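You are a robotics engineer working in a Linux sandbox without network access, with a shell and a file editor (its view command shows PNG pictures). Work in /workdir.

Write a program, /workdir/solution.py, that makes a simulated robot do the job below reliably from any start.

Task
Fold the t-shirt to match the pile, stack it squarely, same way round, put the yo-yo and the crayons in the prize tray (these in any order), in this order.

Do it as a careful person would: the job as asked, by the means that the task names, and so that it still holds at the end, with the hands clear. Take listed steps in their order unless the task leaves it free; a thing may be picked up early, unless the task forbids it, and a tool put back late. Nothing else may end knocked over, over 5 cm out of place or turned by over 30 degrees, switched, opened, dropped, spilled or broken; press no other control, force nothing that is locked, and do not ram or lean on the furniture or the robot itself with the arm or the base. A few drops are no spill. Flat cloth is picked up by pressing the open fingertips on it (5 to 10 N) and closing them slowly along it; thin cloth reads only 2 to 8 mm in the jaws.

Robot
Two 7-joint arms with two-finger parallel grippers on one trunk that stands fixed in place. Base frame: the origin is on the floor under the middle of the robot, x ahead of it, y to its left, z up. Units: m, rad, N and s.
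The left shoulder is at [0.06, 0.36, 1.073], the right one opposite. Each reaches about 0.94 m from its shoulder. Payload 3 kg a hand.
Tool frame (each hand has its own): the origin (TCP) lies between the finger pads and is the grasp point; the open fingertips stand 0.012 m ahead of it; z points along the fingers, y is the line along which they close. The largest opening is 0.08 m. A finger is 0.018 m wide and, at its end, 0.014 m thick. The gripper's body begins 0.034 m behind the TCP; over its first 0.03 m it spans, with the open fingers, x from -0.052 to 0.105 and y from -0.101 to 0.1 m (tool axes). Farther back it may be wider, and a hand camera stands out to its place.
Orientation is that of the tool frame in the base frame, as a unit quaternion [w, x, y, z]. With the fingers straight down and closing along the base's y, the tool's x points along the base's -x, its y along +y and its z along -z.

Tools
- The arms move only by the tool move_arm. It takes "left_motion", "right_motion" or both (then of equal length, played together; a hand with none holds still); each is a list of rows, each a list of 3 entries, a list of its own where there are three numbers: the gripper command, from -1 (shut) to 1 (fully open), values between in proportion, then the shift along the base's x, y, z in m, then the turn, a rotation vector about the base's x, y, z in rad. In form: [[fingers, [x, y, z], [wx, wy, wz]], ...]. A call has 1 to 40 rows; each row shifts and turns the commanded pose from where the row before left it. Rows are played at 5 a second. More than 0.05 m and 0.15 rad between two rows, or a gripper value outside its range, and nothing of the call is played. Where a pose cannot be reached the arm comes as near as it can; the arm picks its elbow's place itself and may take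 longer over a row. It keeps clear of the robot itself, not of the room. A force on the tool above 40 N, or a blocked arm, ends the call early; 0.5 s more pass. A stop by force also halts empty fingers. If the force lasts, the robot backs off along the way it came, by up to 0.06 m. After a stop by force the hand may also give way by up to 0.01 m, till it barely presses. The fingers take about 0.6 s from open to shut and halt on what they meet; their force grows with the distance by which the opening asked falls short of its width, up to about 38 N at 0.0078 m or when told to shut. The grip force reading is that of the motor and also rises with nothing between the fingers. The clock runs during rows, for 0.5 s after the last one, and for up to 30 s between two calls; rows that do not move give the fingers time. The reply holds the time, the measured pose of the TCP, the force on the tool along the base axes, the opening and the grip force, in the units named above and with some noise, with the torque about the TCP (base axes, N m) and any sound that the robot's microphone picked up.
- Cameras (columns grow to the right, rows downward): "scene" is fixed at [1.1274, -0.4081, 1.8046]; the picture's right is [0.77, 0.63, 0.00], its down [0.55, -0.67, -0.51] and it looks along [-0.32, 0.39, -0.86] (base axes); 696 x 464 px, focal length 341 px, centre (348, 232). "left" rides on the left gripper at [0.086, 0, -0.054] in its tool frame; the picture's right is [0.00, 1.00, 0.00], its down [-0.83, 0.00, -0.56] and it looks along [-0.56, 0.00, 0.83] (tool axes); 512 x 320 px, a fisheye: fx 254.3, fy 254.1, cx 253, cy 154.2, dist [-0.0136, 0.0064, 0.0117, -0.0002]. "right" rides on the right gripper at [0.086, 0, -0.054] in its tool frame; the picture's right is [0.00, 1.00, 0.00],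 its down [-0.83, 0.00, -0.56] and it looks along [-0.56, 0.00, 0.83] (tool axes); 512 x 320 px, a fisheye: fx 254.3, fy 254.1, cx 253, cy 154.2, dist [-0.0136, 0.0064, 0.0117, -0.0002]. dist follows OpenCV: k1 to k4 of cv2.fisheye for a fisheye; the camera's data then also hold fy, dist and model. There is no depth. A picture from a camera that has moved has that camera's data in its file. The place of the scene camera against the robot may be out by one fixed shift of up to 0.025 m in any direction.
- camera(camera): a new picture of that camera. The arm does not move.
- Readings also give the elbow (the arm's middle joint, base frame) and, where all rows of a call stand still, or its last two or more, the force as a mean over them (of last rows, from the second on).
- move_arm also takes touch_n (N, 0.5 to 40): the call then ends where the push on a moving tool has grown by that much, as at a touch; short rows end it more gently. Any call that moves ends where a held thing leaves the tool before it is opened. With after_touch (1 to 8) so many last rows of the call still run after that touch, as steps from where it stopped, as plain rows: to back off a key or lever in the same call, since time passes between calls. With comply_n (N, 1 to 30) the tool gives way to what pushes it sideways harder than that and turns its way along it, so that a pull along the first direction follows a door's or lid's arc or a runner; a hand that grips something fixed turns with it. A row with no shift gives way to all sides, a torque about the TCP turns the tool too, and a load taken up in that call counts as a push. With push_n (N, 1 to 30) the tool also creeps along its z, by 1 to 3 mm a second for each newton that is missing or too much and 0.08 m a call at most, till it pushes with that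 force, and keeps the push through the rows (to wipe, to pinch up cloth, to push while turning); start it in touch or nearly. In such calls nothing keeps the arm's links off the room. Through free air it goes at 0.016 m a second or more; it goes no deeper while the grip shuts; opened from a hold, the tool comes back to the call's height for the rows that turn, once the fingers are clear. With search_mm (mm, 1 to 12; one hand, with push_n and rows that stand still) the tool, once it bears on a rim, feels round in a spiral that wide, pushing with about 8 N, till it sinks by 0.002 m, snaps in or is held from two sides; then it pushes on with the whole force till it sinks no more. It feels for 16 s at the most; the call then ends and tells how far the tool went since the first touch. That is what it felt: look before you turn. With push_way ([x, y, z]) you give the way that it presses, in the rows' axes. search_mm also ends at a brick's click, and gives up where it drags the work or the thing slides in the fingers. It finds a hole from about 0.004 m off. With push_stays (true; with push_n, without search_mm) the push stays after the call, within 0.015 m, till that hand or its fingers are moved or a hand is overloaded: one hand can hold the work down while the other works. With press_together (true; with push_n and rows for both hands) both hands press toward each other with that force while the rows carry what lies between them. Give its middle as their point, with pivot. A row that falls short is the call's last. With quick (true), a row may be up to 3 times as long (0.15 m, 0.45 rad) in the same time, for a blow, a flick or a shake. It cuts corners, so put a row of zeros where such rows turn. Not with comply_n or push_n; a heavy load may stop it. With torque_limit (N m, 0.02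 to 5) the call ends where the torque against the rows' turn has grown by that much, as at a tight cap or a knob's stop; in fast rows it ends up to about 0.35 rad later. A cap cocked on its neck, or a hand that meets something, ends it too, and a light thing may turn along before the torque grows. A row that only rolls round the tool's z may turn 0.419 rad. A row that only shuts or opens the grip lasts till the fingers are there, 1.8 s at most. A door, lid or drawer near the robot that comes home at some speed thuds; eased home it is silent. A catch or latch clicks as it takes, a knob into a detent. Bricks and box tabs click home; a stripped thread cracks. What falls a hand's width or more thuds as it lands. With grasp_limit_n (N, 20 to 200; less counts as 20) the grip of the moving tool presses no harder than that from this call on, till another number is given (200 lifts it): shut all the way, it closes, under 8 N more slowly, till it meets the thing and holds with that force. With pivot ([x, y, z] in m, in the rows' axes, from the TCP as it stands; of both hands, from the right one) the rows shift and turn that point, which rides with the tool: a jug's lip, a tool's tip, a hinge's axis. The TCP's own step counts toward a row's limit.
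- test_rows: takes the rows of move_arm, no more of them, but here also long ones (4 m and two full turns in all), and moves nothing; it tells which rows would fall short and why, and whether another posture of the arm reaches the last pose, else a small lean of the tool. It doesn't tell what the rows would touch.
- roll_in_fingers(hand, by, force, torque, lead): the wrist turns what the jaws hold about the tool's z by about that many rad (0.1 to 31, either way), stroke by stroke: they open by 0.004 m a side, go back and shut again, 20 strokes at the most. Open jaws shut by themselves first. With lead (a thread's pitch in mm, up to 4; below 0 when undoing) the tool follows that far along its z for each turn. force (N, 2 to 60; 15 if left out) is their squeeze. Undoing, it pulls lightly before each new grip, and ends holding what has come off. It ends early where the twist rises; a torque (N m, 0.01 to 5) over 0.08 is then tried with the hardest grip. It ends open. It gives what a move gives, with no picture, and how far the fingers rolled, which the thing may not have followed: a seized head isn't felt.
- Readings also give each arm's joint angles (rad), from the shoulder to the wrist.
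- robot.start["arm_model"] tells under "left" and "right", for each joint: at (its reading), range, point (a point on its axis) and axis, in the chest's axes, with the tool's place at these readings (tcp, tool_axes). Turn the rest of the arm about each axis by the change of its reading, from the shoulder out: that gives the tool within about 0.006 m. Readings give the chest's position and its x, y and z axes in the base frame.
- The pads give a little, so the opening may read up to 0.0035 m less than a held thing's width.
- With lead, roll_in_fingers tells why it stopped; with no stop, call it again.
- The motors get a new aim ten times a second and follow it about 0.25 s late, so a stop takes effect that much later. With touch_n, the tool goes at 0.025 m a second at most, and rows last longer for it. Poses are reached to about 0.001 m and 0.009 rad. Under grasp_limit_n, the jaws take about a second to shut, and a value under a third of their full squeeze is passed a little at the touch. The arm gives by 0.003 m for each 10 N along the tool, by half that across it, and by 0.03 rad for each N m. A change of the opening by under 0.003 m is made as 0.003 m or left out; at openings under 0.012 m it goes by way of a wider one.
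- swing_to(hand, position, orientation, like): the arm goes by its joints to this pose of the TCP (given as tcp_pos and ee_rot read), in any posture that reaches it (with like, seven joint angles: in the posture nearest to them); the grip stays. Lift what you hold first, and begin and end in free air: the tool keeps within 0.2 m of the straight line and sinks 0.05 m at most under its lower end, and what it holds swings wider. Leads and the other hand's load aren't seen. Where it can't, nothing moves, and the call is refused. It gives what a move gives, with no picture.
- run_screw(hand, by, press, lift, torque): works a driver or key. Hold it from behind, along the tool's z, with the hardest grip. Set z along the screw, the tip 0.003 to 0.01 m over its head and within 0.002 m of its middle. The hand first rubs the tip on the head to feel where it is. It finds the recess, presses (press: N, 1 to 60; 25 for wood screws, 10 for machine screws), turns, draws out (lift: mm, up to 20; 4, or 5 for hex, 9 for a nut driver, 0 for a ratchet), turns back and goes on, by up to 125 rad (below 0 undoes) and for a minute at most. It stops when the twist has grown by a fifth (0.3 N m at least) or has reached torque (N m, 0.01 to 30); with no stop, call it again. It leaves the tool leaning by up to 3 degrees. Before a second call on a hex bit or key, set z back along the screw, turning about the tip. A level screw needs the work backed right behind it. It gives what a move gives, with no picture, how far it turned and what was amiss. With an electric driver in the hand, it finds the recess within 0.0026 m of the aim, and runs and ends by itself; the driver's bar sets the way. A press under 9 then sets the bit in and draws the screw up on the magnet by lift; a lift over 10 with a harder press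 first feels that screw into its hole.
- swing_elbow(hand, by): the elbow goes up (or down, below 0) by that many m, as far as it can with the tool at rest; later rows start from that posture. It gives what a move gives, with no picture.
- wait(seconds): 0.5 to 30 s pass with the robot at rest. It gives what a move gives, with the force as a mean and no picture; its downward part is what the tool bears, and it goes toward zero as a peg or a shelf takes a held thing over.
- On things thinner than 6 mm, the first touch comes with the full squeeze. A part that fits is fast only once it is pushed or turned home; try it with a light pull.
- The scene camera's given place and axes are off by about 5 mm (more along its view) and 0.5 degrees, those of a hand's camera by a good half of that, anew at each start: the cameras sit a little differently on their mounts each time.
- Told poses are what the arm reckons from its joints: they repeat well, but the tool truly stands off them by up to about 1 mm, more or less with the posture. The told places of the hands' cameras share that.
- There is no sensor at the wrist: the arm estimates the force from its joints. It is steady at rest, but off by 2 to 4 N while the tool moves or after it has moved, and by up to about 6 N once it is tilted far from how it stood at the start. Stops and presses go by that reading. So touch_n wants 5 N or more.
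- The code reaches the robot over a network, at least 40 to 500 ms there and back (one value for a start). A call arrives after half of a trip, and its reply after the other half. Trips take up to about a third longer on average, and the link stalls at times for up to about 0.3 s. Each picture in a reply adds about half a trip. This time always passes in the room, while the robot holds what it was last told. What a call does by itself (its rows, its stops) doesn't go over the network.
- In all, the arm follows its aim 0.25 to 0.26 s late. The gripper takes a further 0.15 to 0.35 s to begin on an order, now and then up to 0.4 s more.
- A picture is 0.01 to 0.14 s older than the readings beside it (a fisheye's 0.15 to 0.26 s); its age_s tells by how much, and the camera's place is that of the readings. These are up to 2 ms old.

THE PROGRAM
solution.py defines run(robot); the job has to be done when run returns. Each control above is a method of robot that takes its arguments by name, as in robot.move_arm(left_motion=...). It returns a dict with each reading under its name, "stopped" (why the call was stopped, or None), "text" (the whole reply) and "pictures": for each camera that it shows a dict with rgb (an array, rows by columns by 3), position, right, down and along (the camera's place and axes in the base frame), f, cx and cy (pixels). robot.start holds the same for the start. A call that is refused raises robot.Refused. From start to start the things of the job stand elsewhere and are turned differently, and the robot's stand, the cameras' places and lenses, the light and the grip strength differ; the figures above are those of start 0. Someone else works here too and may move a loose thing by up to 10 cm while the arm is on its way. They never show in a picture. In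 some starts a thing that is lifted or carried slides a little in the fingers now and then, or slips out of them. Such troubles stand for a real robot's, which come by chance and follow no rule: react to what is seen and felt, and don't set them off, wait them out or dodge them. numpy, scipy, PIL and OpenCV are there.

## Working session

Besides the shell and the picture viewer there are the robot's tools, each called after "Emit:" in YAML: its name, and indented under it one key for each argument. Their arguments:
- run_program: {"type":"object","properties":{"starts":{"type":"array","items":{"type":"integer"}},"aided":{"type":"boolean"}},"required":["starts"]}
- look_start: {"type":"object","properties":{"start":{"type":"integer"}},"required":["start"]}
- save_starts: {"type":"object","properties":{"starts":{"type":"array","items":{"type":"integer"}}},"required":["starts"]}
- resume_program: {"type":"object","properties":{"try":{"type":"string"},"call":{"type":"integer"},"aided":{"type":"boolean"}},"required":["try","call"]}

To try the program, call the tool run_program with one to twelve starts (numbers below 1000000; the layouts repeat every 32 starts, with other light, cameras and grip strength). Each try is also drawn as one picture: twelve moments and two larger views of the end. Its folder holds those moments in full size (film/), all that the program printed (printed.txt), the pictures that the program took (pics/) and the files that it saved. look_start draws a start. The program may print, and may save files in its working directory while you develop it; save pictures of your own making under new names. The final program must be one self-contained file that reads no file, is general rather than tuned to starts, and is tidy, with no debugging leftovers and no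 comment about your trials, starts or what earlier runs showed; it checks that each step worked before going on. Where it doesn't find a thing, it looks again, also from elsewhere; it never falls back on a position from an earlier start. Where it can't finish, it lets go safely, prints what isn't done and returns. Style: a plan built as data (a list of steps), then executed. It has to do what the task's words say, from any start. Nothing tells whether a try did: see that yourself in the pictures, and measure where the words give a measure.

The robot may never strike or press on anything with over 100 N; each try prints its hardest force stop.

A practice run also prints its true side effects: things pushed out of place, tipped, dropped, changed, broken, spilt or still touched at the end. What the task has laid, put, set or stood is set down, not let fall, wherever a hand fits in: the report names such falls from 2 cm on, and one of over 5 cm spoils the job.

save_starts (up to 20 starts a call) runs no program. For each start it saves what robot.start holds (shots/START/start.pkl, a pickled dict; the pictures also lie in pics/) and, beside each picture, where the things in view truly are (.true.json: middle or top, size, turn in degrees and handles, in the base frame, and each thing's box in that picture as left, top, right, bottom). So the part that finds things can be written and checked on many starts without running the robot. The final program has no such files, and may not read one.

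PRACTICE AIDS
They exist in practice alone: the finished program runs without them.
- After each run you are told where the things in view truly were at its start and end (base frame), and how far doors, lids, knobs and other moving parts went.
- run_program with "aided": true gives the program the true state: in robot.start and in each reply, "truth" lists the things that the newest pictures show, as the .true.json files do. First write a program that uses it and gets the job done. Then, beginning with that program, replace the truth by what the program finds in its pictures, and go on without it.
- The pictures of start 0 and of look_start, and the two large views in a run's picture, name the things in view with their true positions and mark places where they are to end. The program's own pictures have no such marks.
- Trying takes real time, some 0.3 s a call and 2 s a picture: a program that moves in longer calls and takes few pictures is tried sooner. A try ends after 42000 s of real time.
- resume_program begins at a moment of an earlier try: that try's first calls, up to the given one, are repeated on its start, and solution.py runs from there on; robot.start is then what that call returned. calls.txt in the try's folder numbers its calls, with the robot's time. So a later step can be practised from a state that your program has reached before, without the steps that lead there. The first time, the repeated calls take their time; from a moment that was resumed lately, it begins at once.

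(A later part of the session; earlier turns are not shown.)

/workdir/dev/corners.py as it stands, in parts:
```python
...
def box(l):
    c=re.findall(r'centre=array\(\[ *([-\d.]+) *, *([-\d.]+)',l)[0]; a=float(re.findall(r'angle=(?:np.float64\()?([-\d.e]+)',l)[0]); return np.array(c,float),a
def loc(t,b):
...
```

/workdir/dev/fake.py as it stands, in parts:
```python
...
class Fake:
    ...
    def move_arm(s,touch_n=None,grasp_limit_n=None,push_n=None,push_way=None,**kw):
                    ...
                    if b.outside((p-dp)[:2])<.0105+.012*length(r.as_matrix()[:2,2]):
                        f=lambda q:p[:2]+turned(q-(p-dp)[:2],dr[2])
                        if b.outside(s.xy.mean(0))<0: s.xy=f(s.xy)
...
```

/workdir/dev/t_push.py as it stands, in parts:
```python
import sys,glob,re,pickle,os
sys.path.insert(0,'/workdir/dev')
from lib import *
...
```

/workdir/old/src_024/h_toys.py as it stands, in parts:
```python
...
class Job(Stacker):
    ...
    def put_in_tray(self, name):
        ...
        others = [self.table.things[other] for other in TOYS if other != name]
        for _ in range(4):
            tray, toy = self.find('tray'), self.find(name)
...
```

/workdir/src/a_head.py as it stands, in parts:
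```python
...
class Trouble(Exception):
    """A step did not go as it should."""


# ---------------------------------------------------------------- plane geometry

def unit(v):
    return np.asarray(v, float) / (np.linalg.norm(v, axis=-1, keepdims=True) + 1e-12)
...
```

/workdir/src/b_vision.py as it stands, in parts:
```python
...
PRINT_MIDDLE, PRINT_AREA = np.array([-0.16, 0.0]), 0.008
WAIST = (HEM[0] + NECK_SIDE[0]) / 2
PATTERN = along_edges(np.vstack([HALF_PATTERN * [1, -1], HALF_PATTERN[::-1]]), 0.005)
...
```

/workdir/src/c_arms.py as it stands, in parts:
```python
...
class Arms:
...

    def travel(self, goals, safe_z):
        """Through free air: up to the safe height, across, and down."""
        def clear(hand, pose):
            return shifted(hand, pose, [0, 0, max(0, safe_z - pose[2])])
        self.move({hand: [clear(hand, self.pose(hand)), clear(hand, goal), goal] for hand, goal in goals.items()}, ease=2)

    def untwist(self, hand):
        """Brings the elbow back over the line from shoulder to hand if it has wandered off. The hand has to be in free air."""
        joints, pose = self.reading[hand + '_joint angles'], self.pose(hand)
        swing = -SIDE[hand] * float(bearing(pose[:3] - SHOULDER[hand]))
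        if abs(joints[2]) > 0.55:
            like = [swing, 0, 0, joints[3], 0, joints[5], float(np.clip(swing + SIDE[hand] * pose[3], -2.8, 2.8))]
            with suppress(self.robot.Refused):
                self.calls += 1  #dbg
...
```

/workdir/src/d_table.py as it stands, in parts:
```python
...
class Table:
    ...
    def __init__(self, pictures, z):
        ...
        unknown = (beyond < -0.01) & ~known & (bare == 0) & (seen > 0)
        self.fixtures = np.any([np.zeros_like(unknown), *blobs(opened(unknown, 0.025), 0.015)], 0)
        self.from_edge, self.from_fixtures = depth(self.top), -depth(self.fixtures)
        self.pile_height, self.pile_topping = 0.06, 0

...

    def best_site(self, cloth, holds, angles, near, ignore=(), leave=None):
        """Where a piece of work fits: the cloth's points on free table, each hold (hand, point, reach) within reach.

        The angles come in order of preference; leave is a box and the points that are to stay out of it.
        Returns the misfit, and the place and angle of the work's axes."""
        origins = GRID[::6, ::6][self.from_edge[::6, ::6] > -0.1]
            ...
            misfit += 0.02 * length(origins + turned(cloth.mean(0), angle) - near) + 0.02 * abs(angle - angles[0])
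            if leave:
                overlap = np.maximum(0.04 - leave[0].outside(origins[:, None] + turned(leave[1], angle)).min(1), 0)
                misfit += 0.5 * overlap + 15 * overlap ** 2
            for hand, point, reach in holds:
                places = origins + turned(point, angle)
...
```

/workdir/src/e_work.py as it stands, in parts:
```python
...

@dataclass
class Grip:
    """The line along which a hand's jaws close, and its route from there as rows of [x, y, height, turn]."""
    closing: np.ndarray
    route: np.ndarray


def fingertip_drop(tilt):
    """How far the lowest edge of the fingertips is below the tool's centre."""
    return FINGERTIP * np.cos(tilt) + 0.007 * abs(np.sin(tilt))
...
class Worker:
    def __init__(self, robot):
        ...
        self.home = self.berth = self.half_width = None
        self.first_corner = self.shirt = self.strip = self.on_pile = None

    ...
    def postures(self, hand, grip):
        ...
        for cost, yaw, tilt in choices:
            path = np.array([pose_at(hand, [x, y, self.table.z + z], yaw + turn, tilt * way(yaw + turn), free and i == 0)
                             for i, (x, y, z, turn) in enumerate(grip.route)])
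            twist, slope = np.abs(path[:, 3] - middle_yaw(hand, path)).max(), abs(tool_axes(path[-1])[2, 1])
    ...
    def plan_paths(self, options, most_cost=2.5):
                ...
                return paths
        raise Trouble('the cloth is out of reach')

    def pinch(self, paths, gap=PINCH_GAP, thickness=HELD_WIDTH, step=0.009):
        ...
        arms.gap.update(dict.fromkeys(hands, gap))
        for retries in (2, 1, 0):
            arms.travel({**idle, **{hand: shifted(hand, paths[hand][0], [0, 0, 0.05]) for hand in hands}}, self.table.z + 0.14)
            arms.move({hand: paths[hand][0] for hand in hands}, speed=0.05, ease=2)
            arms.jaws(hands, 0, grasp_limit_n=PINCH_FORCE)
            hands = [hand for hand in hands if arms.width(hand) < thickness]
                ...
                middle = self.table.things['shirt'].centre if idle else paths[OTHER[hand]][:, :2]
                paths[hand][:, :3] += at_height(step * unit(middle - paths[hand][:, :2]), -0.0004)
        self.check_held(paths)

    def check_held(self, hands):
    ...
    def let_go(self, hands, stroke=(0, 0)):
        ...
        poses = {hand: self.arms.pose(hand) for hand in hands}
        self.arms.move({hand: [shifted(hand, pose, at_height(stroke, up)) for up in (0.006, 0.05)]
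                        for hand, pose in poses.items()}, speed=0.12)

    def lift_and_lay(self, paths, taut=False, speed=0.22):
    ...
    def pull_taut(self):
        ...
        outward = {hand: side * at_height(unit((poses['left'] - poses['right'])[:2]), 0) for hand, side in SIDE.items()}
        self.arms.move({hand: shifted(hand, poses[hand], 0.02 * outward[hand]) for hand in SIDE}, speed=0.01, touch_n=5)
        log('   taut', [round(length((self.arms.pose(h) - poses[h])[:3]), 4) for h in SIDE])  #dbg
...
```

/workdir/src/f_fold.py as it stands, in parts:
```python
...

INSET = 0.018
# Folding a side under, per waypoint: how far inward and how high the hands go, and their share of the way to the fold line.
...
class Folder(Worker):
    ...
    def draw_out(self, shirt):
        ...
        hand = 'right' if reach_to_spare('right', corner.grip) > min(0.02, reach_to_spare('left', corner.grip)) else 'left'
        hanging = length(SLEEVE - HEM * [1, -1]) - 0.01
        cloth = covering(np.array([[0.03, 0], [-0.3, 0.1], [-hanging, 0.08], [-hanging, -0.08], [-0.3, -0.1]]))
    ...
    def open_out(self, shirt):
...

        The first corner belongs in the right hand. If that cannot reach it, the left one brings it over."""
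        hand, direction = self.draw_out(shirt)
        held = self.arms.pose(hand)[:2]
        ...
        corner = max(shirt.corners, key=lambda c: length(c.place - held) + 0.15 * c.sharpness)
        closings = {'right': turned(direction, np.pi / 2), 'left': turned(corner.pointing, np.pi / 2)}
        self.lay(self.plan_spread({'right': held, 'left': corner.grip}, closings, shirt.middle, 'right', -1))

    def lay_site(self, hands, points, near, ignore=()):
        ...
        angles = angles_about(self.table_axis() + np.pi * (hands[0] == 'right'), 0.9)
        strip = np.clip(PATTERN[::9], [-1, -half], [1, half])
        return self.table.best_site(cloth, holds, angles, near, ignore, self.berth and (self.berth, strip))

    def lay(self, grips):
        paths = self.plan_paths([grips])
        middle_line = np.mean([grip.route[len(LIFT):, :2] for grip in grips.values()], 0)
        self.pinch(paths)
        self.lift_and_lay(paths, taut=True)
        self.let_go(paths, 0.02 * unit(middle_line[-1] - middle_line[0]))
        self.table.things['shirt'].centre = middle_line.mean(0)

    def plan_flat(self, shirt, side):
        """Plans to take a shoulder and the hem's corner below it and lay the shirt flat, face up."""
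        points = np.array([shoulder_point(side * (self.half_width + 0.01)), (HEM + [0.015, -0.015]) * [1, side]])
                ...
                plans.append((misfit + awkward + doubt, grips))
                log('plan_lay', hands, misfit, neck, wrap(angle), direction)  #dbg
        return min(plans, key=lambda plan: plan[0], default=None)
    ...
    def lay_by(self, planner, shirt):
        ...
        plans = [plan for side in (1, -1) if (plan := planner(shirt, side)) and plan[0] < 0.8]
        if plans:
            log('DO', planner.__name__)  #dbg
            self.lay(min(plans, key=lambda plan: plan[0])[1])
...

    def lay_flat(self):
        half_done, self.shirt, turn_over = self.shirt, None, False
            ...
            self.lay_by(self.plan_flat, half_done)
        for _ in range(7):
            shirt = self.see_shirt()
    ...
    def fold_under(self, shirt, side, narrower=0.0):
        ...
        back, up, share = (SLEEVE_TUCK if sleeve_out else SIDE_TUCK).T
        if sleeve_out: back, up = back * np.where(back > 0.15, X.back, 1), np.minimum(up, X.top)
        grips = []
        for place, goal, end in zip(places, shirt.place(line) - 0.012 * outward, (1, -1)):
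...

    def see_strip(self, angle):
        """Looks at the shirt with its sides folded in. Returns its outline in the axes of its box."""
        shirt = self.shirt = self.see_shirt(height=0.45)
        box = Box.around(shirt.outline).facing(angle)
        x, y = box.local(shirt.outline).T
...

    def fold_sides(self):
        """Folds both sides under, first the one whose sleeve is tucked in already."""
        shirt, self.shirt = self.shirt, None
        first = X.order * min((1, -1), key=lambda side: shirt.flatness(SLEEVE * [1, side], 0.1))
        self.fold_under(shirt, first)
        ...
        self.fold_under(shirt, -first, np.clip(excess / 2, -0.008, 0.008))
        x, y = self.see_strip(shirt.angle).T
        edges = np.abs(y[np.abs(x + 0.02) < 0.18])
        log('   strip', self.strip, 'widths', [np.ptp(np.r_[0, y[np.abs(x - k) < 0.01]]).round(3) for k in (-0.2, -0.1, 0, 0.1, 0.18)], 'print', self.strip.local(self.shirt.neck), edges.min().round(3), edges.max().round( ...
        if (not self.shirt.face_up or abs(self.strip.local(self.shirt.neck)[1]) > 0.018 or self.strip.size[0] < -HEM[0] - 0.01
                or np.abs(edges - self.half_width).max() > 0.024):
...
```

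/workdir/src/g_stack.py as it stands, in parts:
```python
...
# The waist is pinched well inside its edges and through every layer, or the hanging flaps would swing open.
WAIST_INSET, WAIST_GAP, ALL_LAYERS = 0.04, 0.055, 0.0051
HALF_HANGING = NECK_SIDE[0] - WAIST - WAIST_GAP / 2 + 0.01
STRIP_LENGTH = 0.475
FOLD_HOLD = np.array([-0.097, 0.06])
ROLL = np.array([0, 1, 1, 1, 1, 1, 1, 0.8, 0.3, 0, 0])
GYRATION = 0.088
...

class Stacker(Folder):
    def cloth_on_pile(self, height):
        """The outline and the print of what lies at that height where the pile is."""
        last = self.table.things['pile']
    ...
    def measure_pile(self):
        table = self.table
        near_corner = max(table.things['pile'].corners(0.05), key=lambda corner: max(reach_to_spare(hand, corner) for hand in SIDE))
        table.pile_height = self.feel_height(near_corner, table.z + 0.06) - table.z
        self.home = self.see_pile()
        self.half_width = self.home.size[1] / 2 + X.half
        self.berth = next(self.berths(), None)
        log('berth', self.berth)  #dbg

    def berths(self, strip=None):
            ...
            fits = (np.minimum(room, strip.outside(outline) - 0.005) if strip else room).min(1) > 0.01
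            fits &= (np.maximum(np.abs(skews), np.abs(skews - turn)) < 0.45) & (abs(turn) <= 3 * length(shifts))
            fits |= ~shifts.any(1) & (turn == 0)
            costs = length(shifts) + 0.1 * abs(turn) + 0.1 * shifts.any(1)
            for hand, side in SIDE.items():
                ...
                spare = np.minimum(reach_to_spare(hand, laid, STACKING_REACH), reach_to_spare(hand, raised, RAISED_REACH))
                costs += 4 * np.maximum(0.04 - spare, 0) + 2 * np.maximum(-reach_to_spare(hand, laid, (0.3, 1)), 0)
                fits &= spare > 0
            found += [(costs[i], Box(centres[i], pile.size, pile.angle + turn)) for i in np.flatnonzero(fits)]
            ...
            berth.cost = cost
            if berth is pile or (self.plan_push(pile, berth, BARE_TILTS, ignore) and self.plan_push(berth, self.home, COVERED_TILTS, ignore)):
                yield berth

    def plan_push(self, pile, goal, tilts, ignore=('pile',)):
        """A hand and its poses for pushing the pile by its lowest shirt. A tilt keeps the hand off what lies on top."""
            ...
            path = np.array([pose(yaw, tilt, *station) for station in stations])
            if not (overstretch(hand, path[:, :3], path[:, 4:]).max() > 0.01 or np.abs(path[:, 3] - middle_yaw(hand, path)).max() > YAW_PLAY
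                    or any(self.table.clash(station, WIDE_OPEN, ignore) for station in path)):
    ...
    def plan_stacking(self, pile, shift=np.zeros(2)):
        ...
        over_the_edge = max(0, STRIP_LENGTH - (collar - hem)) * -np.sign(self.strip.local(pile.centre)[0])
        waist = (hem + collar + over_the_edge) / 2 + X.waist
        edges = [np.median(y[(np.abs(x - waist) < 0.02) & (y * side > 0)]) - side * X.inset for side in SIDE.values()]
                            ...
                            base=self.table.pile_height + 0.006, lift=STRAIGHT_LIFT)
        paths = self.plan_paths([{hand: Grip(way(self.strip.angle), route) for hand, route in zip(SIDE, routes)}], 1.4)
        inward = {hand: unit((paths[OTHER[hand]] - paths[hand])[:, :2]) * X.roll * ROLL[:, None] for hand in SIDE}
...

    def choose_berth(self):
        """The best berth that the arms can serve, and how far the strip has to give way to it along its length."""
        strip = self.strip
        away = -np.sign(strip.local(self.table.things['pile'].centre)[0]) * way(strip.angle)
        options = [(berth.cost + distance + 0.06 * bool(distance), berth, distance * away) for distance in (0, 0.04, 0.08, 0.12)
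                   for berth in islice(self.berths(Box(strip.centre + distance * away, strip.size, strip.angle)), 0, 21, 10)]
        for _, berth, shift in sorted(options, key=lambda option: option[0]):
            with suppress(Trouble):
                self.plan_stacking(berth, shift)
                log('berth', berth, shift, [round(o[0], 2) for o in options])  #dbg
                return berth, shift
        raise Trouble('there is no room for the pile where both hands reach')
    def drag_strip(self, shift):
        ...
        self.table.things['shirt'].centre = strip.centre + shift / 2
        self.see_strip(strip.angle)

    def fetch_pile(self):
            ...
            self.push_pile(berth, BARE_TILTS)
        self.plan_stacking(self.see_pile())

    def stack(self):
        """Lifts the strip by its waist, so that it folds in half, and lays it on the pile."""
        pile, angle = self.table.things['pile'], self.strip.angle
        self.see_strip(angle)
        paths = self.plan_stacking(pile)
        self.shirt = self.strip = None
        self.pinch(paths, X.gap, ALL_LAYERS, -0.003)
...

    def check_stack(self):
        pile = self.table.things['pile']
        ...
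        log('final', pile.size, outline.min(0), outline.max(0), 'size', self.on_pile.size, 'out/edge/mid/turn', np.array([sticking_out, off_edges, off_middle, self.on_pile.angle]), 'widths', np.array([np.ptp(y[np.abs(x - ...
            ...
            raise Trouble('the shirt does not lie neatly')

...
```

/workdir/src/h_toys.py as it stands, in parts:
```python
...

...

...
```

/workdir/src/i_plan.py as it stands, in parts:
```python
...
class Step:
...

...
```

```bash
cd /workdir; cat > tmp/e.py <<'E'
import sys; sys.path.insert(0,'/workdir/dev')
from ed import *
sub('src/d_table.py','''        self.fixtures = np.any([np.zeros_like(unknown), *blobs(opened(unknown, 0.025), 0.015)], 0)
        self.from_edge, self.from_fixtures = depth(self.top), -depth(self.fixtures)
''','''        self.from_edge = depth(self.top)
        standing = [blob for blob in blobs(opened(unknown, 0.025), 0.015) if self.from_edge[blob].max() > 0.03]
        self.from_fixtures = -depth(np.any([np.zeros_like(unknown), *standing], 0))
        self.fixtures = self.from_fixtures < 0  #dbg
''')
# travel
between('src/c_arms.py','    def travel(','    def untwist(','''    def travel(self, goals, safe_z):
        """Through free air: up to the safe height, across, and down. Hands that stand close together draw apart to turn."""
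        def ways_out(poses):
            between = np.sum([SIDE[hand] * at_height(pose, 0) for hand, pose in poses.items()], 0)
            apart = unit(between) * max(0, 0.36 - length(between)) / 2 * (len(poses) == 2)
            for hand, pose in poses.items():
                off_trunk = max(0, 0.3 - pose[0]) * (SIDE[hand] * pose[1] < 0.1)
                raised = shifted(hand, pose, [off_trunk, 0, max(0, safe_z - pose[2])])
                yield [raised, shifted(hand, raised, SIDE[hand] * apart)] if apart.any() else [raised]
        leaving, coming = ways_out({hand: self.pose(hand) for hand in goals}), ways_out(goals)
        self.move({hand: [*out, *back[::-1], goals[hand]] for hand, out, back in zip(goals, leaving, coming)}, ease=2)

''')
# grips with a lean
between('src/e_work.py','@dataclass\nclass Grip:','def fingertip_drop','''@dataclass
class Grip:
    """The line along which a hand's jaws close, its route from there as rows of [x, y, height, turn], and any lean on the way."""
    closing: np.ndarray
    route: np.ndarray
    leans: np.ndarray = 0


''')
sub('src/e_work.py','''            path = np.array([pose_at(hand, [x, y, self.table.z + z], yaw + turn, tilt * way(yaw + turn), free and i == 0)
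''','''            leans = tilt * way(yaw + grip.route[:, 3]) + grip.leans
            path = np.array([pose_at(hand, [x, y, self.table.z + z], yaw + turn, leans[i], free and i == 0)
''')
sub('src/e_work.py',"raise Trouble('the cloth is out of reach')","raise OutOfReach('the cloth is out of reach')")
sub('src/a_head.py','''    """A step did not go as it should."""
''','''    """A step did not go as it should."""


class OutOfReach(Trouble):
    """The arms cannot carry out a plan. Nothing has moved."""
''')
sub('src/e_work.py','''        for retries in (2, 1, 0):
            arms.travel({**idle, **{hand: shifted(hand, paths[hand][0], [0, 0, 0.05]) for hand in hands}}, self.table.z + 0.14)
''','''        arms.travel({**idle, **{hand: shifted(hand, paths[hand][0], [0, 0, 0.05]) for hand in hands}}, self.table.z + 0.14)
        for retries in (2, 1, 0):
''')
sub('src/e_work.py','''unit(middle - paths[hand][:, :2]), -0.0004)
''','''unit(middle - paths[hand][:, :2]), -0.0004)
            arms.move({hand: shifted(hand, paths[hand][0], [0, 0, 0.05]) for hand in hands}, speed=0.1)
''')
sub('src/e_work.py','''        self.arms.move({hand: [shifted(hand, pose, at_height(stroke, up)) for up in (0.006, 0.05)]
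                        for hand, pose in poses.items()}, speed=0.12)
''','''        with suppress(Trouble):
            self.arms.move({hand: [shifted(hand, pose, at_height(stroke, up)) for up in (0.006, 0.05)]
                            for hand, pose in poses.items()}, speed=0.12)
''')
sub('src/e_work.py','shifted(hand, poses[hand], 0.02 * outward[hand]) for hand in SIDE}, speed=0.01','shifted(hand, poses[hand], 0.035 * outward[hand]) for hand in SIDE}, speed=0.012')
# stacking roll
between('src/g_stack.py',"        paths = self.plan_paths([{hand: Grip(way(self.strip.angle), route)",'\n    def choose_berth','''        inward = unit((routes[1] - routes[0])[:, :2]) * ROLL[:, None]
        return self.plan_paths([{hand: Grip(way(self.strip.angle), route, SIDE[hand] * inward) for hand, route in zip(SIDE, routes)}], 1.4)
''')
sub('src/g_stack.py','ROLL = np.array([0, 1, 1, 1, 1, 1, 1, 0.8, 0.3, 0, 0])','# While the halves hang, the fingers point toward each other by so much at each waypoint; it keeps the sides from flaring.\nROLL = 0.4 * np.array([0, 1, 1, 1, 1, 1, 1, 0.8, 0.3, 0, 0])')
sub('src/g_stack.py',' + X.waist','')
sub('src/g_stack.py','X.inset','WAIST_INSET'); sub('src/g_stack.py','X.gap','WAIST_GAP'); sub('src/g_stack.py','X.speed','0.18'); sub('src/g_stack.py',' + X.half',' - 0.003')
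sub('src/g_stack.py','0.04, 0.055, 0.0051','0.038, 0.06, 0.0051')
sub('src/f_fold.py','X.taper','TAPER'); sub('src/f_fold.py','INSET = 0.018','INSET, TAPER = 0.018, 0.006')
sub('src/f_fold.py',"        if sleeve_out: back, up = back * np.where(back > 0.15, X.back, 1), np.minimum(up, X.top)\n",'')
sub('src/f_fold.py','first = X.order * min(','first = max(')
sub('src/f_fold.py','first the one whose sleeve is tucked in already','first the one whose sleeve lies spread out')
E
python3 tmp/e.py; grep -h 'taut' runs/02[45]*/log.txt | sed 's/np.float64//g' | awk '{print $2}' | tr -d '[(),' | sort -n | tr '\n' ' '; echo; grep -h '^spread' runs/02[345]*/log.txt | awk '{printf "%.3f ", $2}'; grep -h 'pull_taut' runs/025_start{0,40,6}/log.txt | cut -c1-260 | sed 's/q\[[^]]*\]//g; s/  */ /g'
```

```text
pull_taut pull_taut pull_taut pull_taut pull_taut pull_taut pull_taut pull_taut pull_taut pull_taut pull_taut pull_taut pull_taut pull_taut pull_taut pull_taut pull_taut pull_taut pull_taut pull_taut pull_taut pull_taut pull_taut pull_taut pull_taut pull_taut pull_taut pull_taut pull_taut pull_taut pull_taut pull_taut pull_taut pull_taut pull_taut pull_taut pull_taut pull_taut pull_taut pull_taut pull_taut pull_taut pull_taut pull_taut pull_taut pull_taut pull_taut pull_taut pull_taut pull_taut pull_taut pull_taut pull_taut pull_taut pull_taut pull_taut pull_taut pull_taut pull_taut pull_taut pull_taut pull_taut pull_taut pull_taut pull_taut pull_taut pull_taut pull_taut pull_taut pull_taut pull_taut pull_taut pull_taut pull_taut pull_taut pull_taut pull_taut pull_taut pull_taut pull_taut pull_taut pull_taut pull_taut pull_taut pull_taut pull_taut pull_taut pull_taut pull_taut pull_taut pull_taut pull_taut pull_taut pull_taut pull_taut pull_taut pull_taut pull_taut pull_taut pull_taut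 pull_taut pull_taut pull_taut pull_taut pull_taut pull_taut pull_taut pull_taut pull_taut pull_taut pull_taut pull_taut pull_taut pull_taut pull_taut pull_taut pull_taut pull_taut pull_taut pull_taut pull_taut pull_taut pull_taut 0.007 0.0081 0.0102 0.0136 0.0146 0.0154 0.0156 0.0158 0.016 0.0168 0.0169 0.0173 0.0175 0.0183 0.0183 0.0183 0.0185 0.0185 0.0185 0.0186 0.0187 0.0188 0.0188 0.0188 0.0188 0.0188 0.019 0.019 0.0191 0.0191 0.0191 0.0192 0.0192 0.0192 0.0192 0.0192 0.0192 0.0193 0.0193 0.0193 0.0193 0.0193 0.0194 0.0194 0.0194 0.0195 0.0195 0.0195 0.0195 0.0195 0.0195 0.0195 0.0195 0.0195 0.0195 0.0196 0.0196 0.0196 0.0196 0.0196 0.0197 0.0197 0.0197 0.0197 0.0198 0.0198 0.0198 0.0198 0.0198 0.0198 0.0198 0.0198 0.0198 0.0198 0.0198 0.0198 0.0199 0.0199 0.0199 0.0199 0.0199 0.0199 0.02 0.02 0.02 0.02 0.02 0.02 0.0201 0.0201 0.0201 0.0201 0.0201 0.0201 0.0202 0.0202 0.0202 0.0202 0.0202 0.0203 0.0203 0.0203 0.0203 0.0203 0.0203 0.0203 0.0203 0.0204 0.0204 0.0204 0.0204 0.0204 0.0205 0.0205 0.0205 0.0205 0.0205 0.0206 0.0206 0.0206 0.0206 0.0206 0.021 
0.498 0.489 0.489 0.506 0.505 0.507 0.501 0.511 0.487 0.498 0.501 0.518 0.492 0.476 0.499 0.459 0.483 0.514 0.515 0.267 0.460 0.394 0.504 0.497 0.506 0.496 0.507 0.498 0.506 0.508 0.497 0.451 0.478 0.506 0.506 0.519 0.508 0.494 0.357 0.462 0.459 0.470 0.481 0.427 0.439 0.463 0.495 0.517 0.529 0.527 0.527 0.526 0.505 0.492 0.502 0.479 0.371 0.470 0.472 0.442 0.396 0.438 0.405 0.391 0.408 0.435 0.383 0.404 0.375 0.380 0.375 0.368 0.407 0.388 0.426 0.425 0.420 0.437 0.478 0.492 0.392 0.345 0.387 0.370 0.378 0.418 0.405 0.479 0.499 0.524 0.513 0.442 0.397 0.461 0.417 0.446  47 pull_taut t=151.1 r=1797 l [ 0.467 0.288 1.138 -1.692 0. 0.003] F[0.5, -0.4, 1.2] w2.0 r [ 0.482 -0.248 1.139 -0.322 0.377 -0.124] F[-1.5, 3.5, 0.6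] w3.0 
 62 pull_taut t=196.6 r=1706 l [ 0.285 0.068 1.137 -1.527 -0.004 -0.002] F[-0.8, -1.8, 0.2] w2.1 r [ 0.306 -0.462 1.138 2.806 -0.002 -0.002] F[-0.2, 1.1, -0.1] w3.6 
 74 pull_taut t=236.3 r=2350 l [ 0.715 0.161 1.168 -1.103 0.006 -0.001] F[1.4, -2.8, 0.0] w3.2 r [ 0.92 -0.226 1.12 2.042 0.633 0.11 ] F[-1.1, 2.4, 2.1] w3.1 stopped in row 1
 77 pull_taut t=203.8 r=2366 l [ 0.414 0.23 1.142 -2.036 -0.007 0.003] F[0.9, -0.8, -2.8] w2.2 r [ 0.36 -0.259 1.146 2.536 0.001 0.004] F[1.4, 0.7, -0.8] w3.4 
 98 pull_taut t=262.1 r=3587 l [ 0.411 0.224 1.143 -1.929 0.007 0. ] F[0.6, -0.2, -0.4] w4.5 r [ 0.363 -0.221 1.145 -0.244 0.002 0.004] F[1.5, 0.5, -0.5] w5.1 
120 pull_taut t=320.7 r=4529 l [ 0.414 0.222 1.144 -1.531 0.001 0.007] F[-1.9, 1.8, -1.7] w2.1 r [ 0.362 -0.251 1.146 -0.196 -0.006 -0.001] F[2.6, 1.3, -0.9] w5.4 
132 pull_taut t=351.9 r=4827 l [ 0.928 0.202 1.175 1.321 0.784 -0.158] F[-0.9, -1.1, -1.0] w3.4 r [ 0.815 -0.218 1.128 1.322 0.193 0.046] F[3.8, 1.5, -1.8] w3.4 
```

```bash
cd /workdir; cat > tmp/e.py <<'E'
import sys; sys.path.insert(0,'/workdir/dev')
from ed import *
sub('src/f_fold.py','''        closings = {'right': turned(direction, np.pi / 2), 'left': turned(corner.pointing, np.pi / 2)}
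        self.lay(self.plan_spread({'right': held, 'left': corner.grip}, closings, shirt.middle, 'right', -1))
''','''        if length(corner.grip - held) < 0.75 * DIAGONAL:
            self.let_go(['right'] * (hand == 'right'))
            self.first_corner = corner.place
            return
        closings = {'right': turned(direction, np.pi / 2), 'left': turned(corner.pointing, np.pi / 2)}
        self.lay(self.plan_spread({'right': held, 'left': corner.grip}, closings, shirt.middle, 'right', -1))
        self.first_corner = self.arms.pose('left')[:2]
''')
sub('src/f_fold.py',"self.let_go(['right'] * (hand == 'right'))","if hand == 'right':\n                self.let_go([hand])")
sub('src/f_fold.py','''the left one brings it over."""''','''the left one brings it over.
        Should the two not be the ends of a diagonal, the next try begins with the second."""''')
sub('src/f_fold.py','hanging = length(SLEEVE - HEM * [1, -1]) - 0.01','hanging = DIAGONAL - 0.01')
sub('src/b_vision.py','WAIST = (HEM[0] + NECK_SIDE[0]) / 2','WAIST, DIAGONAL = (HEM[0] + NECK_SIDE[0]) / 2, length(SLEEVE - HEM * [1, -1])')
between('src/f_fold.py',"        if plans:\n            log('DO'",'    def lay_flat','''        for _, grips in sorted(plans, key=lambda plan: plan[0]):
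            with suppress(OutOfReach):
                log('DO', planner.__name__)  #dbg
                self.lay(grips)
                return True
        return False

''')
sub('src/f_fold.py','''    def lay(self, grips):
        paths = self.plan_paths([grips])
        middle_line = np.mean([grip.route[len(LIFT):, :2] for grip in grips.values()], 0)
''','''    def lay(self, grips):
        """Lays the shirt out with both hands. Waypoints in the air that lie too far off are drawn in."""
        for row in range(1, len(LIFT) + len(LAY) - 2):
            for hand in 2 * list(SIDE):
                outward = grips[hand].route[row, :2] - SHOULDER[hand][:2]
                for grip in grips.values():
                    grip.route[row, :2] -= unit(outward) * max(0, length(outward) - RAISED_REACH[1])
        paths = self.plan_paths([grips])
        middle_line = np.mean([grip.route[len(LIFT):, :2] for grip in grips.values()], 0)
''')
between('src/f_fold.py',"        strip = np.clip(PATTERN[::9]",'\n    def lay(','''
        def in_the_way(necks, angle):
            """The cost of how far the folded strip would have to be dragged along, or the pile's berth be moved aside."""
            x, y = np.moveaxis(turned(along_edges(self.berth.corners(), 0.04) - necks[:, None], -angle) - [WAIST, 0], -1, 0)
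            along, aside = STRIP_LENGTH / 2 + 0.04 - x * np.sign(x.mean(1))[:, None], half + 0.04 - y * np.sign(y.mean(1))[:, None]
            along, aside = (np.max(need * (other > 0.02), 1, initial=0) for need, other in ((along, aside), (aside, along)))
            return np.minimum(0.5 * along + 10 * np.maximum(along - 0.17, 0), 0.5 * aside + 60 * aside ** 2)
        return self.table.best_site(cloth, holds, angles, near, ignore, self.berth and in_the_way)
''')
sub('src/g_stack.py','STRIP_LENGTH = 0.475\n','')
sub('src/f_fold.py','INSET, TAPER = 0.018, 0.006','INSET, TAPER, STRIP_LENGTH = 0.018, 0.006, 0.475')
sub('src/d_table.py','ignore=(), leave=None):','ignore=(), extra_cost=None):')
sub('src/d_table.py','The angles come in order of preference; leave is a box and the points that are to stay out of it.\n        Returns','The angles come in order of preference. Returns')
between('src/d_table.py','            if leave:','            for hand, point, reach in holds','''            if extra_cost:
                misfit += extra_cost(origins, angle)
''')
sub('src/g_stack.py','for distance in (0, 0.04, 0.08, 0.12)','for distance in np.arange(0, 0.18, 0.04)')
E
python3 tmp/e.py; sed -i 's/^class X:.*/class X: redo = []/' dev/e12.py; python3 dev/build.py lib dev/e12.py; cd dev; cat > /tmp/a.py <<'E'
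import sys; sys.path.insert(0,'/workdir/dev')
from state import *
for run in ('025_start0','025_start40'):
    job=state(run,'plan_lay'); shirt=job.shirt_in(job.P(job.last)); print(DIAGONAL)
    for side in (1,-1):
        p=job.plan_flat(shirt,side)
        if p:
            print(p[0]); print(np.hstack([np.c_[g.route,length(g.route[:,:2]-SHOULDER[h][:2])] for h,g in p[1].items()]))
            job.pinch=lambda *a:1/0
            try: job.lay(p[1])
            except Exception as e: print(repr(e))
E
python3 /tmp/a.py
```

```text
0.5575446170487166
plan_lay ('right', 'left') 0.3990661218917684 [ 0.61  -0.165] -1.6905025656284334 [-0.993  0.119]
0.34450513181465436
[[ 0.606 -0.016  0.013  0.     0.646  0.875  0.285  0.013  0.     0.818]
 [ 0.612 -0.019  0.107  0.014  0.649  0.877  0.285  0.118  0.014  0.82 ]
 [ 0.665 -0.049  0.257  0.143  0.68   0.894  0.282  0.285  0.143  0.838]
 [ 0.74  -0.086  0.351  0.323  0.733  0.917  0.274  0.389  0.323  0.861]
 [ 0.818 -0.12   0.388  0.502  0.795  0.937  0.263  0.431  0.502  0.883]
 [ 0.912 -0.155  0.388  0.717  0.877  0.96   0.243  0.431  0.717  0.908]
 [ 0.797 -0.141  0.323  0.717  0.769  0.891  0.252  0.361  0.717  0.838]
 [ 0.666 -0.125  0.22   0.717  0.65   0.721  0.272  0.245  0.717  0.667]
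 [ 0.566 -0.113  0.1    0.717  0.563  0.586  0.289  0.11   0.717  0.53 ]
 [ 0.528 -0.108  0.045  0.717  0.531  0.533  0.295  0.045  0.717  0.478]
 [ 0.522 -0.108  0.022  0.717  0.527  0.528  0.296  0.022  0.717  0.472]]
   path cost [(np.float64(1.93), 0.3, 1.63)]
  1 test [array([0.721, 0.301, 0.264]), array([-2.421,  0.316,  0.277])] every row is in reach
ZeroDivisionError('division by zero')
0.5575446170487166
plan_lay ('right', 'left') 0.3070135109565528 [ 0.61  -0.375] -1.3895564942959382 [-0.984 -0.18 ]
0.250913748088341
[[ 0.421 -0.236  0.013  0.     0.382  0.686  0.07   0.013  0.     0.69 ]
 [ 0.43  -0.238  0.107  0.02   0.39   0.689  0.072  0.118  0.02   0.692]
 [ 0.512 -0.255  0.256  0.201  0.464  0.718  0.091  0.285  0.201  0.71 ]
 [ 0.63  -0.272  0.35   0.452  0.576  0.753  0.111  0.389  0.452  0.736]
 [ 0.75  -0.28   0.387  0.703  0.695  0.785  0.121  0.431  0.703  0.764]
 [ 0.896 -0.276  0.387  1.004  0.84   0.823  0.119  0.431  1.004  0.8  ]
 [ 0.782 -0.297  0.323  1.004  0.725  0.754  0.107  0.361  1.004  0.739]
 [ 0.652 -0.321  0.219  1.004  0.593  0.587  0.076  0.245  1.004  0.598]
 [ 0.554 -0.339  0.1    1.004  0.494  0.452  0.051  0.11   1.004  0.499]
 [ 0.516 -0.345  0.045  1.004  0.456  0.401  0.042  0.045  1.004  0.466]
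 [ 0.51  -0.347  0.022  1.004  0.45   0.395  0.041  0.022  1.004  0.462]]
   path cost [(np.float64(0.21), 0.09, 0.12)]
  1 test [array([0.728, 0.   , 0.   ]), array([-2.413,  0.   ,  0.   ])] every row is in reach
ZeroDivisionError('division by zero')
```

```bash
cd /workdir; cat > tmp/e.py <<'E'
import sys; sys.path.insert(0,'/workdir/dev')
from ed import *
# ---- strip check as its own step
sub('src/f_fold.py','''        x, y = self.see_strip(shirt.angle).T
        edges = np.abs(y[np.abs(x + 0.02) < 0.18])
''','''        self.heading = shirt.angle

    def check_strip(self):
        """A strip that is uneven, but still lies straight and face up, is kept in mind to be laid out again."""
        x, y = self.see_strip().T
        edges = np.abs(y[np.abs(x + 0.02) < 0.18])
''')
between('src/f_fold.py',"        if (not self.shirt.face_up or abs(",None,'''        if not self.shirt.face_up or self.strip.size[0] < STRIP_LENGTH - 0.06 or self.strip.size[1] > 2 * HEM[1]:
            self.shirt = None
            raise Trouble('the shirt has lost its shape')
        if (abs(self.strip.local(self.shirt.neck)[1]) > 0.018 or self.strip.size[0] < STRIP_LENGTH - 0.017
                or np.abs(edges - self.half_width).max() > 0.024):
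            raise Trouble('the sides are not folded evenly')
''')
sub('src/f_fold.py','def see_strip(self, angle):','def see_strip(self):')
sub('src/f_fold.py','Box.around(shirt.outline).facing(angle)','Box.around(shirt.outline).facing(self.heading)')
sub('src/e_work.py','self.shirt = self.strip = self.on_pile = None','self.shirt = self.heading = self.strip = self.stacking = self.on_pile = None')
sub('src/g_stack.py','''        self.see_strip(strip.angle)
''','''        self.see_strip()
''')
sub('src/g_stack.py','''        self.plan_stacking(self.see_pile())
''','''        self.see_pile()
        self.see_strip()
        self.stacking = self.plan_stacking(self.table.things['pile'])
''')
between('src/g_stack.py',"        pile, angle = self.table.things['pile'], self.strip.angle","        self.shirt = self.strip = None","        pile, paths = self.table.things['pile'], self.stacking\n")
sub('src/g_stack.py','''        self.on_pile, self.table.things['shirt'].centre = None, neck + WAIST * way(angle)
''','''        self.on_pile, self.heading, self.table.things['shirt'].centre = None, angle, neck + WAIST * way(angle)
''')
sub('src/g_stack.py','''        self.see_strip(angle)
''','''        self.see_strip()
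''')
between('src/g_stack.py',"        if X.redo and",'            raise Trouble(\'the shirt does not lie neatly','''        if sticking_out > 0.02 or off_edges > 0.027 or off_middle > 0.025 or np.abs(self.on_pile.size - pile.size).max() > 0.032:
''')
# ---- pushes
sub('src/g_stack.py','''

class Stacker(Folder):''','''

def on_arc(pile, goal):
    """How near to the goal one push takes the pile when the fingers slip along its side, as tilted ones do."""
    shift, turn = goal.centre - pile.centre, wrap(goal.angle - pile.angle)
    skew = wrap(bearing(shift) - turn / 2 - pile.angle, np.pi / 2)
    steer = skew * (shift @ shift) / (shift @ shift + 0.06)
    heading = way(bearing(shift) - skew + steer)
    return Box(pile.centre + shift @ heading * heading, pile.size, goal.angle + 2 * steer)


class Stacker(Folder):''')
sub('src/g_stack.py','''            fits &= (np.maximum(np.abs(skews), np.abs(skews - turn)) < 0.45) & (abs(turn) <= 3 * length(shifts))
''','''            askew = np.abs(skews - turn / 2) * shifts.any(1)
            fits &= (askew < min(0.3, 0.45 - abs(turn) / 2)) & (abs(turn) <= 3 * length(shifts))
''')
sub('src/g_stack.py','costs = length(shifts) + 0.1 * abs(turn) + 0.1 * shifts.any(1)','costs = length(shifts) + 0.1 * abs(turn) + 0.2 * askew + 0.1 * shifts.any(1)')
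sub('src/g_stack.py','''                costs += 4 * np.maximum(0.04 - spare, 0) + 2 * np.maximum(-reach_to_spare(hand, laid, (0.3, 1)), 0)
''','''                costs += 4 * np.maximum(0.04 - spare, 0) + sum(2 * np.maximum(-reach_to_spare(arm, laid, (0.28, 1)), 0) for arm in SIDE)
''')
sub('src/g_stack.py','''            if berth is pile or (self.plan_push(pile, berth, BARE_TILTS, ignore) and self.plan_push(berth, self.home, COVERED_TILTS, ignore)):
''','''            pushes = (pile, berth, BARE_TILTS), (berth, on_arc(berth, self.home), COVERED_TILTS)
            if berth is pile or all(self.plan_push(*push, ignore, slack=0.005) for push in pushes):
''')
sub('src/g_stack.py',"def plan_push(self, pile, goal, tilts, ignore=('pile',)):","def plan_push(self, pile, goal, tilts, ignore=('pile',), slack=0.018):")
sub('src/g_stack.py','''            if not (overstretch(hand, path[:, :3], path[:, 4:]).max() > 0.01 or''','''            path[[0, -1]] = [shifted(hand, raised, 0) for raised in path[[0, -1]]]
            if not (overstretch(hand, path[:, :3], path[:, 4:]).max() > slack or''')
sub('src/g_stack.py','self.push_pile(self.home, COVERED_TILTS)',"self.push_pile(on_arc(self.table.things['pile'], self.home), COVERED_TILTS)")
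# ---- toys
sub('src/h_toys.py','''            pose = take + share * (put - take) + LIFTED
''','''            pose = take + share * (put - take) + LIFTED
            pose[4:] = turned(take[4:], pose[3] - take[3])
''')
sub('src/h_toys.py','''        if abs(arms.width(hand) - toy.size[1]) > 0.015:
            raise Trouble(f'the {name} is not in the jaws')
        arms.move({hand: self.way_between(name, hand, take, put)}, speed=0.15, ease=2)
''','''        self.check_grip(name, hand)
        arms.move({hand: self.way_between(name, hand, take, put)}, speed=0.15, ease=2)
        self.check_grip(name, hand)
''')
sub('src/h_toys.py','''    def carry(self, name''','''    def check_grip(self, name, hand):
        if abs(self.arms.width(hand) - self.table.things[name].size[1]) > 0.015 or 'left the tool' in self.arms.reading['text']:
            raise Trouble(f'the {name} is not in the jaws')

    def carry(self, name''')
sub('src/h_toys.py','''more_to_come = any(tray.outside(other.centre) > 0 for other in others)''','''keep_free = any(tray.outside(other.centre) > 0 for other in others) and reach_to_spare(nearest, tray.centre) < 0.05''')
sub('src/h_toys.py','* more_to_come','* keep_free'); sub('src/h_toys.py','kept_free','near_corner')
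# ---- plan
between('src/i_plan.py',"    Step('lay the shirt flat'","    Step('slide the pile back'","""    Step('lay the shirt flat', Job.lay_flat, tries=4),
    Step('fold its sides under', Job.fold_sides, tries=4, back=1),
    Step('see that they are even', Job.check_strip, tries=4, back=2),
    Step('slide the pile to where both hands reach it', Job.fetch_pile, mend=Job.see_pile),
    Step('fold the shirt in half onto the pile', Job.stack, back=2),
    Step('see that it lies neatly', Job.check_stack, back=5, mend=Job.unstack, vital=False),
""")
sub('src/i_plan.py','if failures[index] < step.tries:','if failures[index] < step.tries and job.arms.reading[\'clock\'] < step.patience:')
sub('src/i_plan.py','''    tidies: bool = False
''','''    tidies: bool = False
    patience: float = np.inf
''')
sub('src/f_fold.py','for _ in range(7):','for _ in range(4):')
s=open('/workdir/src/i_plan.py').read()
import re
for n,p in (('lay_flat',800),('fold_sides',750),('check_strip',750),('stack',800),('check_stack',650)):
    s=re.sub(r'(Job\.%s, [^\n]*)\),'%n,r'\1, patience=%d),'%p,s)
open('/workdir/src/i_plan.py','w').write(s)
sub('src/i_plan.py','    setup(job)  #dbg\n','')
sub('src/i_plan.py','''When the tries are used up, the job
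    goes on if the step is not vital; otherwise only the steps that tidy up are still taken."""''','''When the tries are used up, or the
    clock is past the step's patience (s), the job goes on if the step is not vital; otherwise only those that tidy up follow."""')
# fake: tilted fingers push along the normal only
sub('dev/fake.py',"f=lambda q:p[:2]+turned(q-(p-dp)[:2],dr[2])","t=r.as_matrix()[:2,1]; slip=(.9 if length(r.as_matrix()[:2,2])>.35 else .3)*((p[:2]+turned(b.centre-(p-dp)[:2],dr[2])-b.centre)@t)*t\n                        f=lambda q:p[:2]+turned(q-(p-dp)[:2],dr[2])-slip")
E
python3 tmp/e.py; grep -n 'X\.' src/*; python3 dev/build.py lib; OMP_NUM_THREADS=1 python3 dev/t_fake.py 0 40 2 16 | cut -c1-400
```

```text
src/g_stack.py:190:        if X.redo and max(sticking_out / 0.015, off_edges / 0.023, off_middle / 0.02, np.abs(self.on_pile.size - pile.size).max() / 0.027) > X.redo.pop(0):
0 0s sim0  toys0 off[-0.076  0.631] Traceback (most recent call last):|  File "/workdir/dev/t_fake.py", line 22, in one|    with contextlib.redirect_stdout(out): run(r)|                                          ~~~^^^|  File "/workdir/dev/lib.py", line 1607, in run|    setup(job)  #dbg|    ^^^^^|NameError: name 'setup' is not defined
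40 0s sim0  toys0 off[0.056 0.612] Traceback (most recent call last):|  File "/workdir/dev/t_fake.py", line 22, in one|    with contextlib.redirect_stdout(out): run(r)|                                          ~~~^^^|  File "/workdir/dev/lib.py", line 1607, in run|    setup(job)  #dbg|    ^^^^^|NameError: name 'setup' is not defined
2 0s sim0  toys0 off[0.072 0.688] Traceback (most recent call last):|  File "/workdir/dev/t_fake.py", line 22, in one|    with contextlib.redirect_stdout(out): run(r)|                                          ~~~^^^|  File "/workdir/dev/lib.py", line 1607, in run|    setup(job)  #dbg|    ^^^^^|NameError: name 'setup' is not defined
16 0s sim0  toys0 off[-0.048  0.643] Traceback (most recent call last):|  File "/workdir/dev/t_fake.py", line 22, in one|    with contextlib.redirect_stdout(out): run(r)|                                          ~~~^^^|  File "/workdir/dev/lib.py", line 1607, in run|    setup(job)  #dbg|    ^^^^^|NameError: name 'setup' is not defined  File "/workdir/tmp/e.py", line 111
    goes on if the step is not vital; otherwise only the steps that tidy up are still taken."""''','''When the tries are used up, or the
                                                                                                   ^
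SyntaxError: unterminated triple-quoted string literal (detected at line 114)
```

```bash
cd /workdir; sed -i "s/tidy up follow.\"\"\"')/tidy up follow.\"\"\"''')/" tmp/e.py; python3 tmp/e.py; grep -n 'X\.' src/*; python3 dev/build.py lib; OMP_NUM_THREADS=1 python3 dev/t_fake.py 0 40 2 16 | cut -c1-400
```

```text
0 23s sim546 diag flat side strip one turned cl17 cr29 yl17 yr37 toys2 off[0.009 0.005] Trouble: the crayons is not in the tray|Trouble: the crayons is out of reach|Trouble: the crayons is out of reach|Trouble: the crayons is out of reach|Trouble: the crayons is out of reach|Trouble: the crayons is out of reach|Trouble: the crayons is out of reach|Trouble: the crayons is not in the tray|Not done: 
40 20s sim399 cr17 yr17 diag flat side strip one!edge turned cr21 yr21 toys2 off[0.008 0.004] All done.
2 25s sim386 cr17 yr17 diag flat side strip one turned cr21 yr21 toys2 off[0.008 0.004] All done.
16 25s sim400 cr17 yr17 diag flat!leaf side strip one turned cr21 yr21 toys2 off[0.008 0.005] All done.
```

```bash
cd /workdir; grep -A200 'STEP put the crayons' tmp/f_start0/log.txt | grep -v '^ *[0-9]* ' | cut -c1-200 | sed 's/np.float64//g; s/array//g' | head -12;  grep -A200 'STEP put the crayons' tmp/f_start0/log.txt | grep 'found' | cut -c1-150 | sed 's/np.float64//g; s/array//g' | head -14; (OMP_NUM_THREADS=1 python3 dev/t_fake.py all > tmp/all.txt 2>&1 &)
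```

```text
STEP put the crayons in the tray
plan None
draw_nearer crayons left [ 0.925  0.381  0.794 -3.117  0.7    0.017] [-0.11  -0.003]
plan ((0.012227870440630088), 'left', ([ 0.835,  0.379,  0.758, -1.406, -0.   ,  0.   ]), ([ 0.68 , -0.06 ,  0.758, -1.434, -0.   ,  0.   ]))
carry crayons left [ 0.835  0.379  0.758 -1.406 -0.     0.   ] [ 0.68  -0.06   0.758 -1.434 -0.     0.   ]
plan ((0.2324757376307577), 'right', ([ 0.677, -0.039,  0.758,  1.695,  0.087, -0.695]), ([ 0.924, -0.347,  0.77 ,  3.227,  0.697,  0.059]))
carry crayons right [ 0.677 -0.039  0.758  1.695  0.087 -0.695] [ 0.924 -0.347  0.77   3.227  0.697  0.059]
STEP put the yo-yo in the tray
plan ((0.12039533000257596), 'left', ([ 0.929,  0.224,  0.758, -3.142,  0.7  ,  0.   ]), ([ 0.665, -0.061,  0.758, -3.084,  0.699,  0.04 ]))
carry yo-yo left [ 0.929  0.224  0.758 -3.142  0.7    0.   ] [ 0.665 -0.061  0.758 -3.084  0.699  0.04 ]
plan ((0.2595972126563375), 'right', ([ 0.666, -0.051,  0.758,  1.571, -0.   , -0.7  ]), ([ 0.93 , -0.339,  0.778,  3.077,  0.699, -0.045]))
carry yo-yo right [ 0.666 -0.051  0.758  1.571 -0.    -0.7  ] [ 0.93  -0.339  0.778  3.077  0.699 -0.045]
   found tray Box(centre=([ 0.966, -0.322]), size=([0.18 , 0.136]), angle=(1.0146300205421277))
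   found crayons Box(centre=([0.944, 0.382]), size=([0.097, 0.056]), angle=(1.727398188374826))
   found tray Box(centre=([ 0.965, -0.322]), size=([0.179, 0.136]), angle=(1.0141970571279082))
   found crayons Box(centre=([0.835, 0.379]), size=([0.097, 0.049]), angle=(1.735945021326947))
   found tray Box(centre=([ 0.965, -0.322]), size=([0.179, 0.136]), angle=(1.0141970571279082))
   found crayons Box(centre=([ 0.68, -0.06]), size=([0.096, 0.045]), angle=(1.6951513272827368))
   found tray Box(centre=([ 0.965, -0.322]), size=([0.179, 0.136]), angle=(1.0141970571279082))
   found crayons Box(centre=([ 0.923, -0.347]), size=([0.101, 0.041]), angle=(0.07393903910906481))
   found tray Box(centre=([ 0.965, -0.322]), size=([0.179, 0.136]), angle=(1.0141970571279082))
   found yo-yo Box(centre=([0.944, 0.224]), size=([0.073, 0.052]), angle=(3.141592653589793))
   found tray Box(centre=([ 0.965, -0.322]), size=([0.179, 0.136]), angle=(1.0141970571279082))
   found yo-yo Box(centre=([ 0.666, -0.061]), size=([0.052, 0.053]), angle=(1.5707963267948966))
   found tray Box(centre=([ 0.965, -0.322]), size=([0.179, 0.136]), angle=(1.0141970571279082))
   found yo-yo Box(centre=([ 0.929, -0.339]), size=([0.068, 0.053]), angle=(0.0))
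```

```bash
cd /workdir; sleep 570; cat tmp/all.txt | wc -l; grep -v 'off\[[^]]*\] All done' tmp/all.txt | cut -c1-260
```

```text
43
0 25s sim546 diag flat side strip one turned cl17 cr29 yl17 yr37 toys2 off[0.009 0.005] Trouble: the crayons is not in the tray|Trouble: the crayons is out of reach|Trouble: the crayons is out of reach|Trouble: the crayons is out of reach|Trouble: the crayons 
5 10s sim44  toys0 off[0.126 0.662] Trouble: not found: pile|Trouble: not found: pile|Not done: find the things on the table; feel the height of the table; measure the pile; move the toys out of the way; lay the shirt flat; fold its sides under; see that they 
```

```bash
cd /workdir; sleep 560; cat tmp/all.txt | wc -l
```

```text
81
```

```bash
cd /workdir; sleep 450; cat tmp/all.txt | wc -l; grep -v 'off\[[^]]*\] All done' tmp/all.txt | cut -c1-200 | tail -n +3; grep -c '!' tmp/all.txt; grep '!' tmp/all.txt | awk '{printf "%s:", $1; for(i=2;i<=NF;i++) if ($i ~ /!/) printf "%s ", $i; printf " "}'
```

```text
112
55 44s sim730 yl17 one diag flat flat flat one!edge flat!yo-yo+crayons+edge one!edge flat!yo-yo+crayons one!edge flat!yo-yo+crayons+edge one!edge flat side strip turned cl37 yl37 toys2 off[0.008 0.004
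59 27s sim409 yr17 diag flat side strip one turned yr21 toys1 off[0.007 0.004] Trouble: the tray is out of reach|Trouble: the tray is out of reach|Trouble: the tray is out of reach|Trouble: the tray i
69 6s sim91  toys0 off[0.029 0.691] Trouble: the print on the pile does not show|Trouble: the print on the pile does not show|Trouble: the print on the pile does not show|Not done: measure the pile; m
91 21s sim409 yr17 diag flat side strip one turned yr21 toys1 off[0.008 0.004] Trouble: the tray is out of reach|Trouble: the tray is out of reach|Trouble: the tray is out of reach|Trouble: the tray i
96 25s sim563 yl17 diag flat side strip one turned cl17 cr29 yl17 yr37 toys2 off[0.008 0.004] Trouble: the crayons is not in the tray|Trouble: the crayons is out of reach|Trouble: the crayons is out o
97 11s sim110 one diag!yo-yo+crayons toys0 off[0.096 0.405] Trouble: the cloth is out of reach|Trouble: the cloth is out of reach|Trouble: the cloth is out of reach|Trouble: the cloth is out of reach|
101 2s sim23  toys0 off[-0.024  0.658] recent call last):|  File "/workdir/dev/t_fake.py", line 22, in one|    with contextlib.redirect_stdout(out): run(r)|                                          ~~
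165 8s sim48  toys0 off[0.05  0.703] Trouble: not found: pile|Trouble: not found: pile|Not done: find the things on the table; feel the height of the table; measure the pile; move the toys out of the 
12
16:flat!leaf  34:one!edge  40:one!edge  44:one!crayons  48:flat!leaf  55:one!edge flat!yo-yo+crayons+edge one!edge flat!yo-yo+crayons one!edge flat!yo-yo+crayons+edge one!edge  58:one!edge  66:one!edge  72:one!edge  73:one!edge  97:diag!yo-yo+crayons  98:one!edge  
```

```bash
cd /workdir; grep '^101\|^55' tmp/all.txt | cut -c100-900; cat > /tmp/b.py <<'E'
import sys; sys.path.insert(0,'/workdir/dev')
from truths import truth
import os,numpy as np
from collections import defaultdict
G=defaultdict(list)
for s in sorted(map(int,os.listdir('/workdir/shots'))):
    T=truth(s); c=T['tray'].get('centre',T['tray'].get('top')); G[s%32].append((s,round(c[0],2),round(c[1],2)))
for k in sorted(G): print(G[k])
E
python3 /tmp/b.py | sed 's/[(),]//g' | head -32 | paste - - | column -t -s$'\t'; python3 dev/mont.py tmp/m.png .45 3 tmp/f_start{55,59,97}/plot.png
```

```text
yons one!edge flat!yo-yo+crayons+edge one!edge flat side strip turned cl37 yl37 toys2 off[0.008 0.004] Trouble: the shirt does not lie flat|Trouble: the shirt does not lie flat|Trouble: the shirt does not lie flat|All done.
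 in one|    with contextlib.redirect_stdout(out): run(r)|                                          ~~~^^^|  File "/workdir/dev/lib.py", line 1639, in run|    elif not attempt(job, step.action):|             ~~~~~~~^^^^^^^^^^^^^^^^^^|  File "/workdir/dev/t_fake.py", line 15, in attempt|    ok=real(job,action)|  File "/workdir/dev/lib.py", line 1621, in attempt|    action(job)|    ~~~~~~^^^^^|  File "/workdir/dev/lib.py", line 1190, in measure_pile|    near_corner = max(table.things['pile'].corners(0.05), key=lambda corner: max(reach_to_spare(hand, corner) for hand in SIDE))|                      ~~~~~~~~~~~~^^^^^^^^|KeyError: 'pile'bash: column: command not found
```

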